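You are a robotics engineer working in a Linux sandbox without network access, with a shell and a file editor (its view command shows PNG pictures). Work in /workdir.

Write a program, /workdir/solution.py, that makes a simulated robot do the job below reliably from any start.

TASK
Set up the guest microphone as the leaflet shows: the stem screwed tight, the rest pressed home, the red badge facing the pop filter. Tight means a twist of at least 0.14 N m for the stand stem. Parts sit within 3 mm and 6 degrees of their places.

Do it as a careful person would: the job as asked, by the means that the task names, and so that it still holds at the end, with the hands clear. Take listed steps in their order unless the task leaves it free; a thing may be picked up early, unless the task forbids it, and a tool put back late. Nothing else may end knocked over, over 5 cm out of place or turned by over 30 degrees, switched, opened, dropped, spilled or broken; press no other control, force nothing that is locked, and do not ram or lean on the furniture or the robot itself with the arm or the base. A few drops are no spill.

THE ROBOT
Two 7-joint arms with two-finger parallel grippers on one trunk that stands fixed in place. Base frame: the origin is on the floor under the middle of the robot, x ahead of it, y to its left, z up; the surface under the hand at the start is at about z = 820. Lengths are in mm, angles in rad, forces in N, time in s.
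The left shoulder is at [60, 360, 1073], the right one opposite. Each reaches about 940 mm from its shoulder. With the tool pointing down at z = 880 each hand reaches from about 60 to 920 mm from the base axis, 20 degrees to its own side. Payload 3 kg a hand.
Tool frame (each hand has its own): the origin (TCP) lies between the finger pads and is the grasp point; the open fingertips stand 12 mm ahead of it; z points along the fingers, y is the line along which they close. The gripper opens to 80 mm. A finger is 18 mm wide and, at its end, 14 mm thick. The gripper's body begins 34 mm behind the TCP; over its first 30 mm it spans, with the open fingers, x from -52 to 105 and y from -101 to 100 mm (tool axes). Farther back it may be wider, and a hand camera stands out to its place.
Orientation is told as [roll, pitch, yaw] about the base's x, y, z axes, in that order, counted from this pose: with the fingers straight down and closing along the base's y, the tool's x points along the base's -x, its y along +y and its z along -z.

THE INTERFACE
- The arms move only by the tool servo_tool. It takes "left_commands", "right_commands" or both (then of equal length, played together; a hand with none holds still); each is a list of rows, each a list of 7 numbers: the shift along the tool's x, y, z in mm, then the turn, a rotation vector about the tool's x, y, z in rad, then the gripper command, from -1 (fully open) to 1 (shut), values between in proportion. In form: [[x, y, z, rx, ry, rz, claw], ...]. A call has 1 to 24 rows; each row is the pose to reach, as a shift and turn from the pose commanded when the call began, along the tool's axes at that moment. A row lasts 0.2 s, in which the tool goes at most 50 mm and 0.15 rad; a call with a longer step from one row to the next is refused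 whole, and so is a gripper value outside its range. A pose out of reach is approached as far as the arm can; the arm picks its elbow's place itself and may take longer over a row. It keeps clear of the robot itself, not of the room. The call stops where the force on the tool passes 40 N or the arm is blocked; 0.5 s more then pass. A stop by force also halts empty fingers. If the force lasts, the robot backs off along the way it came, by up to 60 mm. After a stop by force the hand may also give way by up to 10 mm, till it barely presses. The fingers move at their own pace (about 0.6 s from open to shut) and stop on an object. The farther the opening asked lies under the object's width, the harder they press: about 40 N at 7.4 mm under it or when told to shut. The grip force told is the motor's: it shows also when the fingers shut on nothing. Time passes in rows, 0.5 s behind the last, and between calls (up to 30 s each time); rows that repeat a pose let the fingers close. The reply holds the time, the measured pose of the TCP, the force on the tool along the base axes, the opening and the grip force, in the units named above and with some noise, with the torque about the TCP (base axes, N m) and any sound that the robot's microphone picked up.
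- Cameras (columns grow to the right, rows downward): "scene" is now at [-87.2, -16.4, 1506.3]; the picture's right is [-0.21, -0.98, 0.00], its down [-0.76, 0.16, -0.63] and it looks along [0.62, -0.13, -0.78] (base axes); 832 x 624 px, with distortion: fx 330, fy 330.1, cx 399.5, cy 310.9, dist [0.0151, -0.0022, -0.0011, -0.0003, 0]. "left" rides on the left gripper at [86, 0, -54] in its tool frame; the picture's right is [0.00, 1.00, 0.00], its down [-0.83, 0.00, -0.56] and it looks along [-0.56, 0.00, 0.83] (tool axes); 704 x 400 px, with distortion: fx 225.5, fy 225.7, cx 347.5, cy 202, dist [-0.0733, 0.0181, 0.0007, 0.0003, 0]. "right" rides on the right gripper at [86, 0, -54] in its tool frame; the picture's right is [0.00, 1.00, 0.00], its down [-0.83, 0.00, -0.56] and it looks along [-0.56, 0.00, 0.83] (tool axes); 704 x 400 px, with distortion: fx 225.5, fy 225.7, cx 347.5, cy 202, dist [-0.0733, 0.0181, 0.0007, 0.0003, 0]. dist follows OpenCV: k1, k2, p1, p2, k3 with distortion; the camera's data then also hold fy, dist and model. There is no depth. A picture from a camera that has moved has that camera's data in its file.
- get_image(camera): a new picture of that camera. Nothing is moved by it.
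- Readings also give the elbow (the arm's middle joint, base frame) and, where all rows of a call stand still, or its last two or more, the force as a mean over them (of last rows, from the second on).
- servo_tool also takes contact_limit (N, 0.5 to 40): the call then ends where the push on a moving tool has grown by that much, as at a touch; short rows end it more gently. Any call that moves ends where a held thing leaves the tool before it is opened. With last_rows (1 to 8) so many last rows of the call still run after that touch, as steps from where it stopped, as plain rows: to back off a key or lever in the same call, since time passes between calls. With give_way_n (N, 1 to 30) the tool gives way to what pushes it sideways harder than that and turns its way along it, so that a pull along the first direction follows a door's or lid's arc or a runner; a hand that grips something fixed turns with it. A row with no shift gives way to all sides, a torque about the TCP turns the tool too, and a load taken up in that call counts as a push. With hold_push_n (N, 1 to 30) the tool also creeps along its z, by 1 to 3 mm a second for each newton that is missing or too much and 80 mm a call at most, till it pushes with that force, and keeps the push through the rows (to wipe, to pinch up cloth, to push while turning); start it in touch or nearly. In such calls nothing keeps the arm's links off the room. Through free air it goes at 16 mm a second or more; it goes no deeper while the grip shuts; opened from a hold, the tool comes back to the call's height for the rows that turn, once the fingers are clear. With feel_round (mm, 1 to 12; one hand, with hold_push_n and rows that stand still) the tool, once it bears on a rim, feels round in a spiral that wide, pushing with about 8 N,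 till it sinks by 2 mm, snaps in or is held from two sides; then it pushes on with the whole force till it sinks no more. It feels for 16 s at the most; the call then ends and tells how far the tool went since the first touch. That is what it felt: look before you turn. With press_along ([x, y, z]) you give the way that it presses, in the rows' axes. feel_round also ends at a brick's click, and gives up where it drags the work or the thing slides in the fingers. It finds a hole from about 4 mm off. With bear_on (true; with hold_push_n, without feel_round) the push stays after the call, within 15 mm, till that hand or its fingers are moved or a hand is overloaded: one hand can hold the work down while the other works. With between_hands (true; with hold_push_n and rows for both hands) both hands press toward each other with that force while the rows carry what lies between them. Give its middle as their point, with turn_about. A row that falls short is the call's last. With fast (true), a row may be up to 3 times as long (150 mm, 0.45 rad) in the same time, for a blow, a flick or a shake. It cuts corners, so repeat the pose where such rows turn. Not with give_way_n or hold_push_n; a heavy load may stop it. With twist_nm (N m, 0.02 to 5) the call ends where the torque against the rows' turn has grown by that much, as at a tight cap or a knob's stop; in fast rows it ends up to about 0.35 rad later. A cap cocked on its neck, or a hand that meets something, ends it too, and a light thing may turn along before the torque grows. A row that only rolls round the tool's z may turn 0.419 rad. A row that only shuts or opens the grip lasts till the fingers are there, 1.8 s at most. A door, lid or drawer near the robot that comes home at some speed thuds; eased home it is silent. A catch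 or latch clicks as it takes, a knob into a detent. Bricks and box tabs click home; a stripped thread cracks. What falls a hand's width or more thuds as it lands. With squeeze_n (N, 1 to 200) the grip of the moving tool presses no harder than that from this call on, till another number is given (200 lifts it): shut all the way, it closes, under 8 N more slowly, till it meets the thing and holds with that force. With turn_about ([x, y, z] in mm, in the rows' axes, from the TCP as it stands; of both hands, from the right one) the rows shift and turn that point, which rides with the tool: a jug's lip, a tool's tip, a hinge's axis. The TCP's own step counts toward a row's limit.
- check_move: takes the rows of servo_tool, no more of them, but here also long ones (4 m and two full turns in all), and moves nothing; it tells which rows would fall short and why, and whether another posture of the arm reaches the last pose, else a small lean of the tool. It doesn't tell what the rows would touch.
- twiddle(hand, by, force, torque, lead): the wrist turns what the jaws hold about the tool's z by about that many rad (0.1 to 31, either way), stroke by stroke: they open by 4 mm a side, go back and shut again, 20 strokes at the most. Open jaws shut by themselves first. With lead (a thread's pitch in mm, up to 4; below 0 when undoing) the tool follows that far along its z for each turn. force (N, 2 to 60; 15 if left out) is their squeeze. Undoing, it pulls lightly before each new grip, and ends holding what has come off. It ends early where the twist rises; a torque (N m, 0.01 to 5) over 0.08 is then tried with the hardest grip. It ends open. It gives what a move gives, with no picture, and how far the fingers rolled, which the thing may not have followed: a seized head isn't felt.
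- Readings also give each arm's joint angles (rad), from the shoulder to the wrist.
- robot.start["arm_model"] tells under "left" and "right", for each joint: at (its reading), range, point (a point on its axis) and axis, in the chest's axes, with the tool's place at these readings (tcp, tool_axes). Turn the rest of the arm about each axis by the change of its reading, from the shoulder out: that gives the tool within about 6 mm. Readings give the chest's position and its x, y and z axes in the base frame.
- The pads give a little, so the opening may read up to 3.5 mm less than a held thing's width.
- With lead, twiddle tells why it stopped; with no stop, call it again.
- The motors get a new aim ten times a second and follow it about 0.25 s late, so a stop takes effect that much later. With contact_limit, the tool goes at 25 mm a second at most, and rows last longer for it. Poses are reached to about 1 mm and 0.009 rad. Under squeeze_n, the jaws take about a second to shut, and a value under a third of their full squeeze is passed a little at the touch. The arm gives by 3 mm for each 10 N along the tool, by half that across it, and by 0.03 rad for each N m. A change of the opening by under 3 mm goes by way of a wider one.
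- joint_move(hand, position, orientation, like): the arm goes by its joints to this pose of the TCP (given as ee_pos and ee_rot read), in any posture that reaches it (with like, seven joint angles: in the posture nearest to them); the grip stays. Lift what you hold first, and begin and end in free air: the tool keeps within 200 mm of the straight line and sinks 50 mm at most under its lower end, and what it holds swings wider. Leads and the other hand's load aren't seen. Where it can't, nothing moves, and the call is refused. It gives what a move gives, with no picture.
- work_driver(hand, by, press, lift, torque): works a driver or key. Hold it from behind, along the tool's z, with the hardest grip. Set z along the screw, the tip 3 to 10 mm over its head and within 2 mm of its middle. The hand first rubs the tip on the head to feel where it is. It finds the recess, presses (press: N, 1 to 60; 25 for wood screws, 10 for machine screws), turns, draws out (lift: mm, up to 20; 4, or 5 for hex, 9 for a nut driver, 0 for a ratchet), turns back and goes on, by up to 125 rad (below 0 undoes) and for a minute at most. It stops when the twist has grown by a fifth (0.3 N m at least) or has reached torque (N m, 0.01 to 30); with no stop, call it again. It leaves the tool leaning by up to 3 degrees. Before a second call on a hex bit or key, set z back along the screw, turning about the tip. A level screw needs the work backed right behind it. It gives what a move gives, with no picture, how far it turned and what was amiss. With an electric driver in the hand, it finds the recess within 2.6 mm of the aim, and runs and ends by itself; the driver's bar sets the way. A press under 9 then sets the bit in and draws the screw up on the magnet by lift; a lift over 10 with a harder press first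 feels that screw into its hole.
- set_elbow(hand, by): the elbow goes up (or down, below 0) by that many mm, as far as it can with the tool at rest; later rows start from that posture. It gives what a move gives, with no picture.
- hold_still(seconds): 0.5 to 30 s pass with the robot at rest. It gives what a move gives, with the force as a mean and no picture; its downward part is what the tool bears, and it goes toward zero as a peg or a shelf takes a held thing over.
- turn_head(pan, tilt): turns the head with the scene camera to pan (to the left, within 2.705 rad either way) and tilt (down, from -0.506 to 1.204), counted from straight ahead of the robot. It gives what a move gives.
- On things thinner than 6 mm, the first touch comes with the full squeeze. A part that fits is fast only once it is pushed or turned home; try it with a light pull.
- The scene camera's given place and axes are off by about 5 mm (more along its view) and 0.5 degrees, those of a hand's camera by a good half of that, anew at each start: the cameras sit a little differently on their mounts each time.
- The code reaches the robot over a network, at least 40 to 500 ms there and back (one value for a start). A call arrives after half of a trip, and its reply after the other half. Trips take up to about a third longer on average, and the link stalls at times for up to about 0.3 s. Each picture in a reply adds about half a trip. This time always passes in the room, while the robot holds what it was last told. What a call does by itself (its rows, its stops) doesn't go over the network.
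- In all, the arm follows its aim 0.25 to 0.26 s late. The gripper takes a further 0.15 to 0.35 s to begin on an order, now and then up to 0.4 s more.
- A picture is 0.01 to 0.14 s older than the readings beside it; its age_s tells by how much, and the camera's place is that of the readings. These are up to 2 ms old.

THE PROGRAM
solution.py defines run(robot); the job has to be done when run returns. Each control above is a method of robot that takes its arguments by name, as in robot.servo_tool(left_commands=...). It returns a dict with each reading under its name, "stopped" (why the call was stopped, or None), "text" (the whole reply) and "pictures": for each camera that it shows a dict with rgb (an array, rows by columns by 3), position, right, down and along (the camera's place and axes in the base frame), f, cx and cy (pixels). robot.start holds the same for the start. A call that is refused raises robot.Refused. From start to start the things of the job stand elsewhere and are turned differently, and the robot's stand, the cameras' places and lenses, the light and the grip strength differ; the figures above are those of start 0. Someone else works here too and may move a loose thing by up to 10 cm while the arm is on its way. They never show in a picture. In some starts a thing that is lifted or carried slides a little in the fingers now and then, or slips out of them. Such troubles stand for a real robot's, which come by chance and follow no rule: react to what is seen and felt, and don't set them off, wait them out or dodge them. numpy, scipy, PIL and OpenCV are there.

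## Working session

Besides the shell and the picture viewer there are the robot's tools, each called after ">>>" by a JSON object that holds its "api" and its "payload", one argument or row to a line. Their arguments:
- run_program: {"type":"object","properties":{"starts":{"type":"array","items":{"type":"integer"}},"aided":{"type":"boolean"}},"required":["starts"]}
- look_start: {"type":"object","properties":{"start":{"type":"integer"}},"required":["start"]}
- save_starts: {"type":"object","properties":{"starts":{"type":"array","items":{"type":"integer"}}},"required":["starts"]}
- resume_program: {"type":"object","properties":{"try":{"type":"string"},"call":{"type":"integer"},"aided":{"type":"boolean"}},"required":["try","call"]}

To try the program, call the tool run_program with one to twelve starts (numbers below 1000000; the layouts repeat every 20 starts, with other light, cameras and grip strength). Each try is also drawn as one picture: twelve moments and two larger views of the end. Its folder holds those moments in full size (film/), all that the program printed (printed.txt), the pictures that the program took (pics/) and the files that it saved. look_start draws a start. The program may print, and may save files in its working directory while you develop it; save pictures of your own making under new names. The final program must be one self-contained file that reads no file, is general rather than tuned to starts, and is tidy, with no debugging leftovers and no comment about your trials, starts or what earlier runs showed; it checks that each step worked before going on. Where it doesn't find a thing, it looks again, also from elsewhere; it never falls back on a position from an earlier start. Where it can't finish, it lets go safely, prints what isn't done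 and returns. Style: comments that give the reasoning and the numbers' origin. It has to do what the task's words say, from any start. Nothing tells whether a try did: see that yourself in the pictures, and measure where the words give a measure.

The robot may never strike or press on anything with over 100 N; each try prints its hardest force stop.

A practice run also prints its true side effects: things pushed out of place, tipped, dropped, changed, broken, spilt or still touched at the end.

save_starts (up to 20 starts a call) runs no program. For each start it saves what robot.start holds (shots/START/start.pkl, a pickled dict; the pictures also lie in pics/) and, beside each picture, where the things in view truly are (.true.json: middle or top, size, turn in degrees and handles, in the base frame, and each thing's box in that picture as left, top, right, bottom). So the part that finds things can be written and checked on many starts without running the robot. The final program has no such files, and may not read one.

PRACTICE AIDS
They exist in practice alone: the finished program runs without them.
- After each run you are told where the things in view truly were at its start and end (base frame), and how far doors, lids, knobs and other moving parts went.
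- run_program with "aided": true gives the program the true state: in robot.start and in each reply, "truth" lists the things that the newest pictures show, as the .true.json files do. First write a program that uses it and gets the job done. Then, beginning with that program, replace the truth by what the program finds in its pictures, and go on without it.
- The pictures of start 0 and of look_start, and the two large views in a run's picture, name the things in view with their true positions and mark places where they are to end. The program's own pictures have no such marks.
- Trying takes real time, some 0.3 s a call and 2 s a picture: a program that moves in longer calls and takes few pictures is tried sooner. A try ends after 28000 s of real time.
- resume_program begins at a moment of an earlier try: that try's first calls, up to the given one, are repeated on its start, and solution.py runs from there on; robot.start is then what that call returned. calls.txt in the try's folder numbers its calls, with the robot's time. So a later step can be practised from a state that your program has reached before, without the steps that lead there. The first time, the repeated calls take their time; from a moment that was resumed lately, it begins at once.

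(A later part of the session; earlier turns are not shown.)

```bash
cd /workdir && ls && wc -l src/* dev/tail.py && cat dev/build.sh && cat src/a_geometry.py src/b_vision.py
```

```text
all.txt
dev
pics
runs
shots
solution.py
src
start0
trace.txt
view
  178 src/a_geometry.py
  297 src/b_vision.py
  125 src/c_arm.py
  178 src/d_bench.py
  399 src/e_job.py
   68 dev/tail.py
 1245 total
cd /workdir; cat src/*.py > dev/final.py; cp dev/final.py solution.py; [ "$1" = final ] || cat dev/tail.py >> solution.py; python3 -c "import solution" && wc -l solution.py; rm -rf __pycache__
"""Set up the guest microphone as its leaflet shows.

The stem is screwed on the foot's stud, the shock mount pressed on the stem, the
microphone seated in the mount with its badge toward the foot's side socket, the
foam hood pressed on the microphone and the pop filter pressed into the socket.

Parts are found by matching solid models against pictures from the hand cameras.
A held part is measured again just over its seat, because it may have slid.
Lengths are in mm, angles in rad, forces in N, all in the base frame unless said.
"""
import contextlib
import itertools
import math

import cv2
import numpy as np
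from scipy.spatial import ConvexHull, cKDTree
from scipy.spatial.transform import Rotation

TABLE = 820.0                       # height of the work surface, as the task gives it
X, Y, Z = np.eye(3)
TOOL_DOWN = np.diag([-1.0, 1.0, -1.0])   # the tool's axes at roll = pitch = yaw = 0


class Trouble(Exception):
    """A step went wrong in a way that a new look and a new attempt may mend."""


# ---------------------------------------------------------------------- geometry

def rot(vector):
    return Rotation.from_rotvec(vector).as_matrix()


def rotvec(matrix):
    return Rotation.from_matrix(matrix).as_rotvec()


def wrap(angle):
    return (angle + math.pi) % math.tau - math.pi


def azimuth(v):
    return math.atan2(v[1], v[0])


class Pose:
    """A place p and axes R (as columns). a @ b is b, given in a's frame."""

    def __init__(self, p=(0, 0, 0), R=np.eye(3)):
        self.p, self.R = np.array(p, float), R

    def __matmul__(self, other):
        return Pose(self.p + self.R @ other.p, self.R @ other.R)

    def __call__(self, points):
        return np.asarray(points) @ self.R.T + self.p

    def inverse(self):
        return Pose(-self.p @ self.R, self.R.T)

    def shifted(self, by):
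        return Pose(self.p + by, self.R)

    def turned(self, by, about):
        """Turned by a rotation vector about a point."""
        return Pose(about, rot(by)) @ self.shifted(-about)

    @property
    def tilt(self):
        return math.acos(np.clip(self.R[2, 2], -1, 1))


def pointing_down(p, yaw):
    return Pose(p, rot(Z * yaw) @ TOOL_DOWN)


def is_level(tool):
    return tool.tilt < 2.2


def hanging(tool):
    """A tool's pose after it has been swung to point down, about the line along which it closes."""
    return pointing_down(tool.p, azimuth(tool.R[:, 1]) - math.pi / 2)


def box(x, y, z):
    return np.array([[a, b, c] for a in x for b in y for c in z], float)


def lathe(*profile):
    """Points on a solid of revolution about z, from its (radius, height) corners."""
    rings = [profile[0]]
    for a, b in zip(profile, profile[1:]):
        rings += list(np.linspace(a, b, math.ceil(math.dist(a, b) / 15) + 1)[1:])
    turn = np.linspace(0, math.tau, 60, endpoint=False)
    return np.vstack([np.c_[r * np.cos(turn), r * np.sin(turn), 0 * turn + z] for r, z in rings])


# ------------------------------------------------------------------------- parts

class Part:
    """A rigid thing made of convex pieces, each with a colour. z is its own axis."""

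    def __init__(self, name, pieces, details=(), rests=(), seat=None, entry=0, grip=0, width=0,
                 symmetry=0, lathed=True):
        self.name = name
        self.pieces = [cloud for _, cloud in pieces]
        self.details = list(details)    # outlines that are seen in front of the part's own body
        self.rests = rests              # tilts of its axis at which it can rest on a table
        self.seat = seat                # where it belongs, in the foot's frame
        self.entry = entry              # how far over that seat it first meets the stand
        self.grip, self.width = grip, width     # height and width at which it is held
        self.symmetry = symmetry        # how many spins about its axis are right there; 0 for all
        self.lathed = lathed            # its outline is the same however it is spun
        self.pose = None                # None while its place is unknown
        self.cloud = np.vstack(self.pieces + self.details)[::3]
        self.middle = (self.cloud.min(0) + self.cloud.max(0)) / 2
        self.planes = [np.unique(ConvexHull(cloud).equations.round(4), axis=0) for cloud in self.pieces]

        # Probes for the colour match: well inside each coloured piece, and in the air round the part.
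        random = np.random.default_rng(0)
        self.core = []
        for (colour, cloud), planes in zip(pieces, self.planes):
            if colour:
                trial = random.uniform(cloud.min(0), cloud.max(0), (200, 3))
                self.core.append((colour, trial[(trial @ planes[:, :3].T + planes[:, 3]).max(1) < -2][:50]))
        trial = random.uniform(self.cloud.min(0) - 14, self.cloud.max(0) + 14, (3000, 3))
        self.shell = trial[np.abs(self.distance(trial) - 9) < 5]

    def distance(self, points):
        """Roughly how far points, given in the part's frame, lie outside it."""
        return np.min([(points @ planes[:, :3].T + planes[:, 3]).max(-1) for planes in self.planes], 0)

    @property
    def centre(self):
        return self.pose(self.middle)

    def misspin(self, spin):
        """How far a spin about its axis is from one that is right for its seat."""
        return abs(wrap(spin * self.symmetry)) / max(self.symmetry, 1)


SOCKET = np.array([56.0, 0, 0])     # the foot's x axis points at its side socket


def make_parts():
    """The kit, measured from pictures: the foot, then the parts in the leaflet's order."""
    flat = math.pi / 2
    disc = lathe((40, -7), (40, 7)) @ rot(Y * flat).T + Z * 168
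    return [
        Part("foot", [("dark", lathe((72, 0), (72, 10.2), (67.3, 14), (15, 18)))],
             details=[lathe((9, 14), (9, 50)) + SOCKET, lathe((5.4, 50)) + SOCKET],
             rests=[0], lathed=False),
        Part("stem", [(None, lathe((12.4, 0), (12.4, 46.8))),
                      ("steel", lathe((9, 46.8), (9, 58))),
                      ("steel", lathe((6.1, 58), (6.1, 68.7), (4.6, 71)))],
             rests=[0, flat], seat=Pose(Z * 26), entry=10, grip=38, width=24.5),
        # On its side the mount rests on its ring and either its neck or its cup.
        Part("shock mount", [(None, lathe((13.8, 0), (13.8, 17.2))),
                             ("black", lathe((21.9, 17.2), (21.9, 50))),
                             (None, lathe((28.7, 31), (28.7, 39)))],
             rests=[0, flat - 0.45, flat + 0.55, math.pi],
             seat=Pose(Z * 84), entry=13, grip=36, width=56.3),
        Part("microphone", [("beige", lathe((18, 0), (18, 75.3))),
                            (None, lathe((21.4, 75.3), (21.4, 78.3))),
                            ("steel", lathe((18.2, 78.3), (18.2, 122.3), (14.5, 127.5)))],
             rests=[0, flat], seat=Pose(Z * 104), entry=30, grip=100, width=36, symmetry=1),
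        Part("foam hood", [("orange", lathe((27.2, 0), (27.2, 50.4), (23.8, 58.2), (15.9, 62)))],
             rests=[0, flat, math.pi], seat=Pose(Z * 182.5), entry=50, grip=38, width=54),
        # Peg, handle, rod and disc; the disc's normal is the part's x axis.
        Part("pop filter", [(None, lathe((4.5, 0), (4.5, 20))),
                            ("dark", lathe((6.35, 20), (6.35, 72))),
                            (None, lathe((3, 72), (3, 129))),
                            ("dark", disc)],
             rests=[flat], seat=Pose(SOCKET + Z * 30), entry=20, grip=48, width=12.6,
             symmetry=2, lathed=False),
    ]


# ------------------------------------------------------------------------ seeing

# Colours as ranges of warmth, log(red / blue), and of log brightness, both counted from the
# table's wood in the same picture, which takes out the camera's cast and exposure.
COLOURS = {
    "wood": ((-0.13, 0.25), (-1.3, 0.6)),
    "dark": ((-0.9, -0.2), (-9, 0)),
    "black": ((-0.9, -0.1), (-9, -0.85)),
    "steel": ((-0.9, -0.12), (-0.9, 9)),
    "beige": ((-0.38, -0.06), (-0.75, 0.7)),
    "orange": ((0.45, 9), (-9, 9)),
}


def fingers(width):
    """Convex pieces of both fingers in the tool frame, a little oversize."""
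    pad = box((-10.5, 10.5), (-0.5, 15), (-11, 13.5))
    shank = np.vstack([box((-10.5, 10.5), (3, 16), [-6]), box((-13, 13), (12, 34), [-40])])
    return [(piece + Y * width / 2) * (1, side, 1) for piece in (pad, shank) for side in (1, -1)]


def covers(hull, spots, margin):
    """Which spots lie inside a convex polygon that is grown by a margin."""
    side = np.roll(hull, -1, 0) - hull
    side /= np.linalg.norm(side, axis=1)[:, None] + 1e-12
    normal = np.c_[side[:, 1], -side[:, 0]]
    return (spots @ normal.T - (hull * normal).sum(1) < margin).all(1)


def camera_pose(picture):
    axes = np.array([picture[axis] for axis in ("right", "down", "along")], float).T
    return Pose(picture["position"], rot(rotvec(axes)))


class View:
    """One picture. A hand camera's place is worked out from the tool's, which is read exactly."""

    def __init__(self, picture, arm=None, helped=None):
        self.lens, self.arm = picture, arm
        self.image = cv2.GaussianBlur(picture["rgb"].astype(np.float32), (0, 0), 0.7)
        self.open = np.zeros(self.image.shape[:2], np.uint8)    # pixels that show the room
        self.open[4:-4, 4:-4] = 1
        if arm:
            self.tool = arm.pose
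            self.open[358:] = 0                                 # the gripper's body
            for hand in filter(None, (arm, helped)):            # its own fingers, and the other's
                for piece in fingers(hand.width):
                    corners = self.project(hand.pose(piece)).astype(np.int32)
                    cv2.fillConvexPoly(self.open, cv2.convexHull(corners), 0)
        log = np.log(self.image + 6)
        warmth, light = log[..., 0] - log[..., 2], log.mean(2)
        # Wood is the commonest colour that is clearly warmer than the picture's greys.
        lit = warmth[light > 3.3]
        counts, bins = np.histogram(lit, 35, (0.25, 0.95))
        counts = np.convolve(counts, [1, 2, 3, 2, 1], "same") * (bins[1:] - np.percentile(lit, 8) - 0.2).clip(0, 0.2)
        wood = np.abs(warmth - bins[counts.argmax()] - 0.01) < 0.06
        warmth, light = warmth - np.median(warmth[wood]), light - np.percentile(light[wood], 60)
        self.masks = {name: ((w[0] < warmth) & (warmth < w[1]) & (b[0] < light) & (light < b[1])
                             ).astype(np.uint8) for name, (w, b) in COLOURS.items()}
        # About 0.75 on the badge and 0 on grey, beige, wood and orange.
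        self.redness = log[..., 0] - 2 * log[..., 1] + log[..., 2]

    @property
    def camera(self):
        return self.tool @ self.arm.camera if self.arm else camera_pose(self.lens)

    def scale(self, point):
        """Pixels per mm at a point."""
        return self.lens["f"] / np.linalg.norm(point - self.camera.p)

    def flatten(self, points):
        """Base-frame points on the ideal image plane, one unit before the camera."""
        local = self.camera.inverse()(points)
        return local[..., :2] / np.maximum(local[..., 2:], 1.0)

    def project(self, points):
        k1, k2, p1, p2, k3 = self.lens["dist"]
        x, y = np.moveaxis(np.clip(self.flatten(points), -3, 3), -1, 0)
        r2 = x * x + y * y
        gain = 1 + r2 * (k1 + r2 * (k2 + r2 * k3))
        u = x * gain + 2 * p1 * x * y + p2 * (r2 + 2 * x * x)
        v = y * gain + 2 * p2 * x * y + p1 * (r2 + 2 * y * y)
        return np.stack([u * self.lens["f"] + self.lens["cx"], v * self.lens["fy"] + self.lens["cy"]], -1)

    def pixels(self, points):
        """Row and column indices of points; those outside land on the closed border."""
        spot = np.rint(self.project(points)).astype(np.int32)
        rows, columns = self.open.shape
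        return spot[..., 1].clip(0, rows - 1), spot[..., 0].clip(0, columns - 1)

    def hull(self, points):
        """Indices of the points on a convex piece's outline, in order, and their flat places."""
        flat = self.flatten(points)
        order = cv2.convexHull(flat.astype(np.float32) * 1000, returnPoints=False).ravel()
        return order, flat[order]

    def outline(self, part, others):
        """Points about 3 pixels apart on the visible outline of a part, with outward normals."""
        clouds = [part.pose(cloud) for cloud in part.pieces + part.details]
        hulls = [self.hull(cloud) for cloud in clouds]
        eye = self.camera.p
        front = [self.hull(other.pose(cloud))[1] for other in others for cloud in other.pieces
                 if other is not part and np.linalg.norm(other.pose(cloud.mean(0)) - eye)
                 < np.linalg.norm(part.centre - eye)]
        points, normals, owners = [], [], []
        for k, (cloud, (order, _)) in enumerate(zip(clouds, hulls)):
            ring = cloud[np.r_[order, order[0]]]
            length = np.r_[0, np.linalg.norm(np.diff(self.project(ring), axis=0), axis=1).cumsum()]
            at = np.linspace(0, length[-1], int(np.clip(length[-1] / 3, 8, 200)), endpoint=False)
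            here, ahead = (np.array([np.interp(at + d, length, c) for c in ring.T]).T for d in (0, 0.3))
            along = self.project(ahead) - self.project(here)
            along /= np.linalg.norm(along, axis=1)[:, None] + 1e-9
            own = [h for j, (_, h) in enumerate(hulls) if j != k and k < len(part.pieces)]
            seen, flat = self.open[self.pixels(here)] > 0, self.flatten(here)
            for hull in own + front:
                seen &= ~covers(hull, flat, 0.006)
            points.append(here[seen])
            normals.append(np.c_[along[:, 1], -along[:, 0]][seen])
            owners += [k] * seen.sum()
        return np.vstack(points), np.vstack(normals), np.array(owners, int)

    def edges(self, points, normals, reach):
        """Offset in pixels and weight of the clearest edge within reach along each normal."""
        steps = np.arange(-reach - 1, reach + 1.1, 0.5)
        line = self.project(points)[:, None] + normals[:, None] * steps[:, None]
        profile = 0
        for aside in (-1.2, 0, 1.2):
            where = (line + aside * normals[:, None, ::-1] * (1, -1)).astype(np.float32)
            profile = profile + cv2.remap(self.image, where, None, cv2.INTER_LINEAR) / 3
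        slope = np.linalg.norm(profile[:, 2:] - profile[:, :-2], axis=2)
        a, b, c, steps = slope[:, :-2], slope[:, 1:-1], slope[:, 2:], steps[2:-2]
        peaks = b * ((b >= a) & (b >= c))
        best = (peaks * np.exp(-(steps / reach) ** 2)).argmax(1)
        a, b, c, strength = (v[np.arange(len(best)), best] for v in (a, b, c, peaks))
        offset = steps[best] + 0.25 * (a - c) / np.minimum(a - 2 * b + c, -1e-6)
        # Grain and noise make slopes of up to about 2.5 grey levels a pixel.
        return offset.clip(-reach, reach), np.clip((strength - 2.5) / 6, 0, 1)


def support(part, views, others=()):
    """The share of a part's outline that lies on edges, as a geometric mean over its pieces."""
    tally = np.zeros((2, len(part.pieces + part.details)))
    for view in views:
        points, normals, owners = view.outline(part, others)
        if len(points):
            allowed = max(1.3, 0.8 * view.scale(part.centre))      # the models are good to 0.8 mm
            offset, weight = view.edges(points, normals, round(2.3 * allowed))
            np.add.at(tally[0], owners, 1)
            np.add.at(tally[1], owners, np.sqrt(weight) * np.exp(-(offset / allowed) ** 2))
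    seen, on_edge = tally
    if seen.sum() < 20:
        return 0.0
    return math.exp(np.average(np.log((on_edge + 0.5) / (seen + 2)), weights=np.sqrt(seen)))


def refine(slack, views, others=(), reaches=(12, 8, 5, 3, 2, 1), calibrate=False):
    """Draw the outlines of parts onto the edges in the pictures (robust Gauss-Newton).

    slack maps each part to how far it may be off: three shifts and three turns. reaches are the
    distances at which edges are sought, round by round. With calibrate, the places of the hand
    cameras on their tools are fitted as well.
    """
    arms = list(dict.fromkeys(view.arm for view in views)) if calibrate else []
    parts = list(slack)
    # The task gives the hand cameras' errors: about 3 mm and 0.3 degrees.
    stiffness = 1 / np.concatenate([slack[p] for p in parts] + [[3] * 3 + [0.006] * 3] * len(arms)) ** 2
    moved = np.zeros(len(stiffness))
    for reach in reaches:
        rows, found = [np.zeros((0, len(moved)))], [np.zeros((0, 3))]
        for view in views:
            for k, part in enumerate(parts):
                points, normals, _ = view.outline(part, others)
                if not len(points):
                    continue
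                span = round(np.clip(reach * view.scale(part.centre), 2, 20))
                offset, weight = view.edges(points, normals, span)
                pull = np.array([((view.project(points + 0.1 * axis) - view.project(points))
                                  * normals).sum(1) / 0.1 for axis in (X, Y, Z)]).T
                row = np.zeros((len(points), len(moved)))
                lever, axis = np.cross(points - part.centre, pull), part.pose.R[:, 2]
                row[:, 6 * k:6 * k + 6] = np.c_[pull, lever - part.lathed * np.outer(lever @ axis, axis)]
                if calibrate:
                    j, camera = 6 * (len(parts) + arms.index(view.arm)), view.camera
                    row[:, j:j + 6] = -np.c_[pull @ camera.R, np.cross(points - camera.p, pull) @ camera.R]
                rows.append(row)
                found.append(np.c_[offset, weight, 0 * offset + span])
        rows, (offsets, weights, spans) = np.vstack(rows), np.vstack(found).T
        step = np.zeros(len(moved))
        for _ in range(4):
            trust = weights / (1 + ((offsets - rows @ step) / (0.3 * spans)) ** 2)
            step = np.linalg.solve((rows.T * trust) @ rows + np.diag(stiffness),
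                                   rows.T @ (trust * offsets) - stiffness * moved)
        moved += step
        for part, change in zip(parts, step.reshape(-1, 6)):
            part.pose = part.pose.turned(change[3:], part.centre).shifted(change[:3])
        for arm, change in zip(arms, step.reshape(-1, 6)[len(parts):]):
            arm.camera = arm.camera @ Pose(change[:3], rot(change[3:]))


def presence(part, view):
    """The share of a part's body in a picture that has the part's colours."""
    spots = [(colour, view.pixels(part.pose(probes))) for colour, probes in part.core]
    seen = sum(int(view.open[at].sum()) for _, at in spots)
    return sum(int((view.masks[colour] & view.open)[at].sum()) for colour, at in spots) / max(seen, 10)


def badge_angle(mic, views):
    """The badge's angle about the microphone's own axis, or None if no picture shows it.

    The badge is a dot of 11 mm whose face lies 19.2 mm from the axis and 55 mm over the base.
    """
    angle, height = np.meshgrid(np.radians(np.arange(0, 360, 2)), np.arange(48, 63))
    outward = np.stack([np.cos(angle), np.sin(angle), 0 * angle], -1)
    points, pull = mic.pose(19.2 * outward + height[..., None] * Z), 0
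    for view in views:
        facing = np.cos(angle - azimuth(mic.pose.inverse()(view.camera.p)))
        red = cv2.remap(view.redness, view.project(points).astype(np.float32), None, cv2.INTER_LINEAR)
        seen = (facing > 0.35) & (view.open[view.pixels(points)] > 0)
        if seen.any():
            weight = (red - np.median(red[seen]) - 0.15).clip(0, 0.2) / 0.2 * seen
            if weight.sum() > 15:       # the whole dot covers about 140 of these points
                pull += (weight * np.exp(1j * angle)).sum() * np.average(facing, weights=weight) ** 4
    return np.angle(pull) if pull else None


def shades(part, pose, spots, margin):
    """Which spots on the table lie under a part, or within a margin of that."""
    hulls = [cv2.convexHull(pose(cloud)[:, :2].astype(np.float32))[:, 0] for cloud in part.pieces]
    return np.any([covers(hull, spots, margin) for hull in hulls], 0)


class Space:
    """What several pictures tell of each cell of a block of space over the table."""

    CELL = 4.0

    def __init__(self, views, low, high, height):
        self.origin = np.array([*low, TABLE])
        self.shape = tuple(self.index(np.array([*high, TABLE + height]) - self.origin))
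        self.cells = self.origin + self.CELL * np.moveaxis(np.indices(self.shape, np.float32), 0, -1)
        seen = np.zeros(self.shape, np.uint8)
        votes = {name: np.zeros(self.shape, np.uint8) for name in COLOURS}
        for view in views:
            at = view.pixels(self.cells)
            seen += view.open[at]
            for name in COLOURS:
                votes[name] += (view.masks[name] & view.open)[at]
        # A cell inside a part has its colour in most pictures (other things may hide it in
        # some). A cell is empty if any picture shows the table's wood through it.
        self.share = {name: v / np.maximum(seen, min(2, len(views))).astype(np.float32)
                      for name, v in votes.items()}
        self.empty = votes["wood"] > 0

    def index(self, offsets):
        return np.rint(offsets / self.CELL).astype(np.int32)

    def mean(self, grid, places, probes):
        """For each place, the mean of a grid at the probes round it."""
        cells = self.index(places - self.origin) + self.index(probes)[:, None]
        return grid.ravel()[np.ravel_multi_index(tuple(cells.T), self.shape, mode="clip")].mean(1)

    def bare(self, y):
        """The x from which and up to which the table's wood shows, about a given y."""
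        wood = self.empty[:, np.abs(self.cells[0, :, 0, 1] - y) < 120, 0]
        x = self.cells[:, 0, 0, 0]
        return np.median(x[wood.argmax(0)]), np.median(x[::-1][wood[::-1].argmax(0)])

    def search(self, part, tilt, others, count):
        """The best few poses of a part resting at a tilt: its colours, with air round it."""
        taken = np.zeros_like(self.empty)
        for other in others:
            close = np.linalg.norm(self.cells[:, :, 0, :2] - other.centre[:2], axis=2) < 120
            taken[close] |= other.distance(other.pose.inverse()(self.cells[close])) < 6
        share = {colour: self.share[colour] * ~taken for colour, _ in part.core}
        turns = np.linspace(0, math.tau, 24, endpoint=False) if 0.1 < tilt < 3 else [0]
        spots = self.cells[:, :, 0].reshape(-1, 3)[::1 if len(turns) == 1 else 3]
        likely = np.exp(-((spots - spots.mean(0)) ** 2).sum(1) / 600 ** 2)     # the middle goes first
        tried = []
        for turn in turns:
            R = rot(Z * turn) @ rot(Y * tilt)
            lift = -(part.cloud @ R[2]).min()
            places = spots - (R @ part.middle) * (1, 1, 0) + Z * lift
            scores = np.prod([self.mean(share[colour], places, probes @ R.T)
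                              for colour, probes in part.core], 0) ** (1 / len(part.core)) * likely
            keep = np.argsort(-scores)[:4000]
            shell = part.shell @ R.T        # wood can only show low down and beside a part
            shell = shell[(np.abs(shell[:, 2] + lift - 25) < 25) & ~shades(part, Pose(R=R), shell[:, :2], 4)]
            scores = scores[keep] * self.mean(self.empty | taken, places[keep], shell[:150]) ** 2
            tried += [(scores[k], Pose(places[keep[k]], R)) for k in np.argsort(-scores)[:300]]
        best = []
        for _, pose in sorted(tried, key=lambda entry: -entry[0]):
            if len(best) < count and all(math.dist(pose.p, other.p) > 15 for other in best):
                best.append(pose)
        # The colours do not always tell one end of a lying part from the other.
        return [pose.turned(Z * flip, pose(part.middle)) for pose in best for flip in (0, math.pi)[:len(turns)]]
```

```bash
cd /workdir && cat src/c_arm.py src/d_bench.py
```

```text
# -------------------------------------------------------------------------- arms

class Arm:
    """One arm with its gripper and its camera. It keeps the latest readings."""

    ROLL = 2.45     # how far the last joint may be from the middle of its range, with a reserve

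    def __init__(self, robot, name):
        self.robot, self.name = robot, name
        self.side = 1 if name == "left" else -1
        self.shoulder = np.array([60.0, 360 * self.side, 1073])
        # High up on its own side: clear of the kit, the other arm and the scene camera's view.
        self.rest = pointing_down([380, 380 * self.side, 1140], 0)
        self.claw = -1.0
        self.part = self.grasp = None       # what it holds, and that part's pose in the tool frame
        self.read(robot.start)
        self.camera = self.pose.inverse() @ camera_pose(robot.start["pictures"][name])

    def read(self, reply):
        turn = Rotation.from_euler("xyz", reply[f"{self.name}_ee_rot"]).as_matrix()
        self.pose = Pose(reply[f"{self.name}_ee_pos"], turn @ TOOL_DOWN)
        self.width = reply[f"{self.name}_grip_width"]
        self.squeeze = reply[f"{self.name}_gripper_force"]
        self.elbow = np.array(reply[f"{self.name}_elbow"])
        self.load = -reply[f"{self.name}_ft_force"][2]
        self.joints = reply[f"{self.name}_joint angles"]
        self.wrist = self.joints[6] + math.pi / 4       # counted from the middle of its range
        if self.part:
            self.part.pose = self.pose @ self.grasp
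        return reply

    def spare_reach(self, pose):
        """The wrist lies 210 mm behind the TCP and gets about 800 mm from the shoulder."""
        return 803 - np.linalg.norm(pose(-210 * Z) - self.shoulder)

    def easy_yaw(self, point):
        """The yaw at which the last joint is in the middle of its range, with the tool down."""
        return azimuth(point - self.shoulder) - self.side * math.pi / 4

    def turn_to(self, goal):
        """The lean and the roll that lead to a pose, and where they leave the last joint."""
        turn = self.pose.R.T @ goal.R
        roll = math.atan2(turn[1, 0] - turn[0, 1], turn[0, 0] + turn[1, 1])
        lean = rotvec(turn @ rot(-Z * roll))
        sweep = azimuth(goal.p - self.shoulder) - azimuth(self.pose.p - self.shoulder)
        ways = [roll, roll - math.tau, roll + math.tau] if abs(roll) > 0.5 else [roll]
        roll = min(ways, key=lambda way: abs(self.wrist - self.side * (way + sweep)))
        return lean, roll, self.wrist - self.side * (roll + sweep)

    def path(self, start, goal, step):
        """Poses on a straight line from a point to a goal, turning evenly from the present axes."""
        lean, roll, _ = self.turn_to(goal)
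        count = math.ceil(max(1, math.dist(start, goal.p) / step, math.hypot(*lean, roll) / 0.14))
        return [Pose(start + (goal.p - start) * t, self.pose.R @ rot(lean * t) @ rot(Z * roll * t))
                for t in np.arange(1, count + 1) / count]

    def rows(self, poses):
        steps = [self.pose.inverse() @ pose for pose in poses]
        return {f"{self.name}_commands": [[*map(float, [*s.p, *rotvec(s.R)]), self.claw] for s in steps]}

    def servo(self, poses, **options):
        reply = self.read(self.robot.servo_tool(**self.rows(poses), **options))
        # The pads give, so the opening may read 3.5 mm under a held thing's width.
        if self.part and (self.squeeze < 5 or abs(self.width - self.part.width) > 3.6):
            raise Trouble(f"the {self.part.name} is not firmly in the fingers")
        return reply

    def advance(self, goal, step, **options):
        """Go straight toward a pose; the last reply tells whether something stopped the tool."""
        for _ in range(10):
            poses = self.path(self.pose.p, goal, step)
            reply = self.servo(poses[:20], **options)
            if reply["stopped"] or len(poses) <= 20:
                break
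        return reply

    def move(self, goal, step=40, **options):
        reply = self.advance(goal, step, **options)
        if reply["stopped"]:
            raise Trouble(f"the {self.name} hand was stopped on its way")

    def settle(self, goal):
        """Take out the millimetre or so by which a move misses its goal."""
        for _ in range(3):
            miss, turn = goal.p - self.pose.p, rotvec(goal.R @ self.pose.R.T)
            if np.linalg.norm(miss) < 0.6 and np.linalg.norm(turn) < 0.006:
                return
            # Tiny steps tend to overshoot, so they are made a little short.
            self.move(goal if np.linalg.norm(miss) > 2 else goal.shifted(-0.4 * miss), 10)
        if math.dist(self.pose.p, goal.p) > 3:
            raise Trouble(f"the {self.name} hand does not reach its goal")

    def raise_elbow(self):
        """An elbow that has swung aside stays there, and would bring the forearm down on the kit."""
        span = self.pose(-210 * Z) - self.shoulder
        if abs(np.cross(span, self.elbow - self.shoulder)[2]) > 110 * math.hypot(*span[:2]):
            self.read(self.robot.set_elbow(hand=self.name, by=300))

    def untwist(self):
        """Bring the arm at rest back to its plain posture if the upper arm has rolled over."""
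        if abs(self.joints[2]) > 1:
            self.read(self.robot.joint_move(hand=self.name, position=self.rest.p.tolist(),
                                            orientation=[0, 0, 0], like=[0, -0.8, 0, 2.6, 0, 1.3, 0]))

    def press(self, force, rows, **options):
        """Push straight down; the tool creeps till it bears with that force."""
        down = [float(c) for c in -self.pose.R[2]]
        return self.servo([self.pose] * rows, hold_push_n=force, press_along=down, **options)

    def open(self, width):
        """Set the jaws' opening; 0 shuts them."""
        self.part = None
        self.claw = float(1 - min(width, 80) / 40)
        self.servo([self.pose])

    def take(self, part):
        """Shut the jaws on a part, which they centre between them."""
        self.open(0)
        grasp = self.pose.inverse() @ part.pose
        self.part, self.grasp = part, grasp.shifted(-Y * grasp(Z * part.grip)[1])

    def look(self, helped=None):
        return View(self.robot.get_image(camera=self.name)["pictures"][self.name], self, helped)


# --------------------------------------------------------------------- the bench

# How far a part's pose may be off (three shifts, three turns), by what carries the part.
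ON_TABLE = np.array([6, 6, 0.1, 0.0003, 0.0003, 0.15])
ANYHOW = np.array([4, 4, 4, 0.1, 0.1, 0.15])
IN_SEAT = np.array([0.02, 0.02, 4, 0.0003, 0.0003, 0.15])
UNMOVED = np.array([0.1, 0.1, 0.02, 0.0003, 0.0003, 0.001])
IN_HAND = np.array([1, 1, 2, 0.015, 0.015, 0.1])

# The gripper's body within the bounds that the task gives: the crosswise housing, the narrower
# camera mount, and the wrist behind them.
HAND = [box((-33, 33), (-102, 102), (-110, -34)), box((-52, 106), (-40, 40), (-110, -34)),
        box((-55, 55), (-55, 55), (-300, -110))]


class Bench:
    """What is known of the work place: where the parts are, and where the hands have room."""

    def __init__(self):
        self.parts = make_parts()
        self.foot = self.parts[0]
        self.home = []              # the parts that are fitted
        self.front, self.back = 0, math.inf     # x of the table's edge and of the leaflet's lower edge
        self.calibrated = False     # the hand cameras are calibrated once, on the whole kit

    @property
    def known(self):
        return [part for part in self.parts if part.pose]

    def seat(self, part, spin=0.0, height=0.0):
        return self.foot.pose @ part.seat @ Pose(Z * height, rot(Z * spin))

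    def offset(self, part):
        """A part's pose counted from its seat."""
        return self.seat(part).inverse() @ part.pose

    def in_seat(self, part):
        """Whether a part has entered its seat, though it need not be home."""
        offset = self.offset(part)
        return math.hypot(*offset.p[:2]) < 4 and offset.p[2] < part.entry - 2 and offset.tilt < 0.1

    def slack(self, part):
        if part is not self.foot and self.in_seat(part):
            return IN_SEAT
        lowest = part.pose(part.cloud)[:, 2].min()
        level = min(abs(part.pose.tilt - tilt) for tilt in part.rests) < 0.04
        return ON_TABLE if lowest < TABLE + 3 and level else ANYHOW

    def refit(self, parts, views, reaches=(8, 5, 3, 2, 1), calibrate=False, slack=None):
        """Refine the poses of parts. What is fitted goes along with the foot."""
        refine({part: self.slack(part) if slack is None else slack for part in parts},
               views, self.known, reaches, calibrate and not self.calibrated)
        for part in self.home:
            part.pose = self.seat(part)

    def choose(self, part, poses, views):
        """Give a part the best of some poses, if the pictures bear one out.

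        Right poses have 55 to 90 % of their outline on edges, wrong ones mostly under 45 %.
        Each is tried as it would rest and then, at a handicap, as it might lean on something.
        """
        best = 0.47, None
        for part.pose in poses:
            for slack, handicap in ((self.slack(part), 0), (ANYHOW, 0.06)):
                refine({part: slack}, views, self.known)
                fit = support(part, views, self.known) - handicap
                if fit > 0.66:
                    return
                best = max(best, (fit, part.pose), key=lambda entry: entry[0])
                if fit < 0.15:
                    break
        part.pose = best[1]

    def find_foot(self, views):
        """Find the foot and its socket, and calibrate the hand cameras on it."""
        foot, near = self.foot, self.foot.pose.p[:2]
        space = Space(views, near - 150, near + 150, 32)
        for pose in space.search(foot, 0, [], 3):
            foot.pose = Pose(pose.p, foot.pose.R)
            self.refit([foot], views, (12, 8, 5, 3), calibrate=True)
            fits = []
            for foot.pose in [foot.pose @ Pose(R=rot(Z * spin)) for spin in np.radians(range(0, 360, 3))]:
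                fits.append((support(foot, views, self.known), foot.pose))
            foot.pose = max(fits, key=lambda entry: entry[0])[1]
            self.refit([foot], views, (4, 2, 1, 1), calibrate=True)
            if support(foot, views, self.known) > 0.5:
                return
        foot.pose = None
        raise Trouble("the foot was not found")

    def find_parts(self, views):
        """Find the loose parts: where they were, upright elsewhere, or fallen over."""
        centre = self.foot.pose.p[:2]
        space = Space(views, centre - (200, 350), centre + (180, 430), 144)
        loose = [part for part in self.parts[1:] if part not in self.home]
        for part in loose:
            # The part whose turn it is may have dropped into its seat.
            seated = [self.seat(part, 0, share * part.entry) for share in (0, 0.5, 1) if part is loose[0]]
            self.choose(part, [part.pose] * bool(part.pose) + seated, views)
        # The cameras are calibrated on what is found, which may bring out the rest at a second try.
        for count in (5, 14):
            # Plain, bulky things go first, so that they are not taken for the small shiny stem.
            for part in sorted(loose, key=lambda part: -part.width):
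                if not part.pose:
                    others = self.known
                    self.choose(part, (pose for tilt in part.rests
                                       for pose in space.search(part, tilt, others, count)), views)
            self.refit([part for part in self.known if part not in self.home], views, (4, 2, 1, 1), True)
        self.calibrated |= len(self.known) > 4
        self.front, self.back = space.bare(centre[1])

    def clearance(self, arm, pose, ignore=None, loaded=True):
        """The least gap between the hand at a pose, with what it holds, and everything else."""
        things = np.vstack([part.pose(part.cloud) for part in self.known if part not in (arm.part, ignore)])
        jaw = (opening(ignore) if ignore else arm.width) / 2
        boxes = HAND + [box((-12, 12), (side * jaw, side * (jaw + thick)), along)       # pads and shanks
                        for side in (1, -1) for thick, along in ((16, (-12, 13)), (32, (-34, -12)))]
        local, gaps = pose.inverse()(things), []
        for corners in boxes:
            outside = np.abs(local - corners.mean(0)) - np.ptp(corners, axis=0) / 2
            gaps.append((np.linalg.norm(outside.clip(0), axis=1) + outside.max(1).clip(None, 0)).min())
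        points = pose(np.vstack(HAND))
        if arm.part and loaded:
            load = (pose @ arm.grasp)(arm.part.cloud)
            gaps.append(cKDTree(things).query(load)[0].min())
            points = np.vstack([points, load])
        # The leaflet leans back by 28 degrees, and from z = 1280 up a shelf overhangs it.
        x, _, z = points.T
        wall = np.where(z > 1280, self.back + 15, self.back - 12 + (z - TABLE) / 2)
        return min(*gaps, (wall - x).min(), z.min() - TABLE)

    def room(self, part, point):
        """How far, seen from above, a point is from all other parts."""
        return min(np.linalg.norm(other.pose(other.cloud)[:, :2] - point[:2], axis=1).min()
                   for other in self.known if other is not part)

    def make_room(self, arm, pose):
        """The nearest pose, higher up or closer to the arm, that has room and is within reach."""
        for _ in range(40):
            if arm.spare_reach(pose) < 15:
                inward = (arm.shoulder - pose.p) * (1, 1, 0)
                pose = pose.shifted(10 * inward / np.linalg.norm(inward))
            elif self.clearance(arm, pose) < 20:
                pose = pose.shifted((-3, 0, 10))
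        return pose

    def merit(self, arm, pose, ignore=None):
        """How well a tool pose serves: room and reach first, then a camera that looks ahead."""
        shortfall = (min(0, arm.spare_reach(pose.shifted(Z * 60)))
                     + 100 * min(0, arm.ROLL - abs(arm.turn_to(pose)[2])))
        ahead = (pose @ arm.camera).R[0, 2]
        return min(self.clearance(arm, pose, ignore, loaded=False), 20) + 3 * shortfall + 8 * ahead

    def route(self, arm, goal):
        """Up, across and down: the lowest way that keeps 15 mm from everything."""
        best = 0, None
        for up, down in sorted(itertools.product(range(0, 300, 20), repeat=2), key=lambda rise: (
                max(arm.pose.p[2] + rise[0], goal.p[2] + rise[1]) + 0.2 * sum(rise))):
            start, end, least = arm.pose.shifted(Z * up), goal.shifted(Z * down), 15
            for pose in [start, end] + arm.path(start.p, end, 20):
                least = min(least, self.clearance(arm, pose), max(14 + arm.spare_reach(pose) / 5, 1)
                            if arm.spare_reach(pose) < 0 else 15)
                if least <= best[0]:
                    break
            else:
                best = least, [start] * (up > 0) + [end] + [goal] * (down > 0)
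                if least == 15:
                    break
        if not best[1]:
            raise Trouble(f"no free way for the {arm.name} hand")
        return best[1]


def opening(part):
    """The jaws' opening for going round a part."""
    return min(part.width + 28, 80)
```

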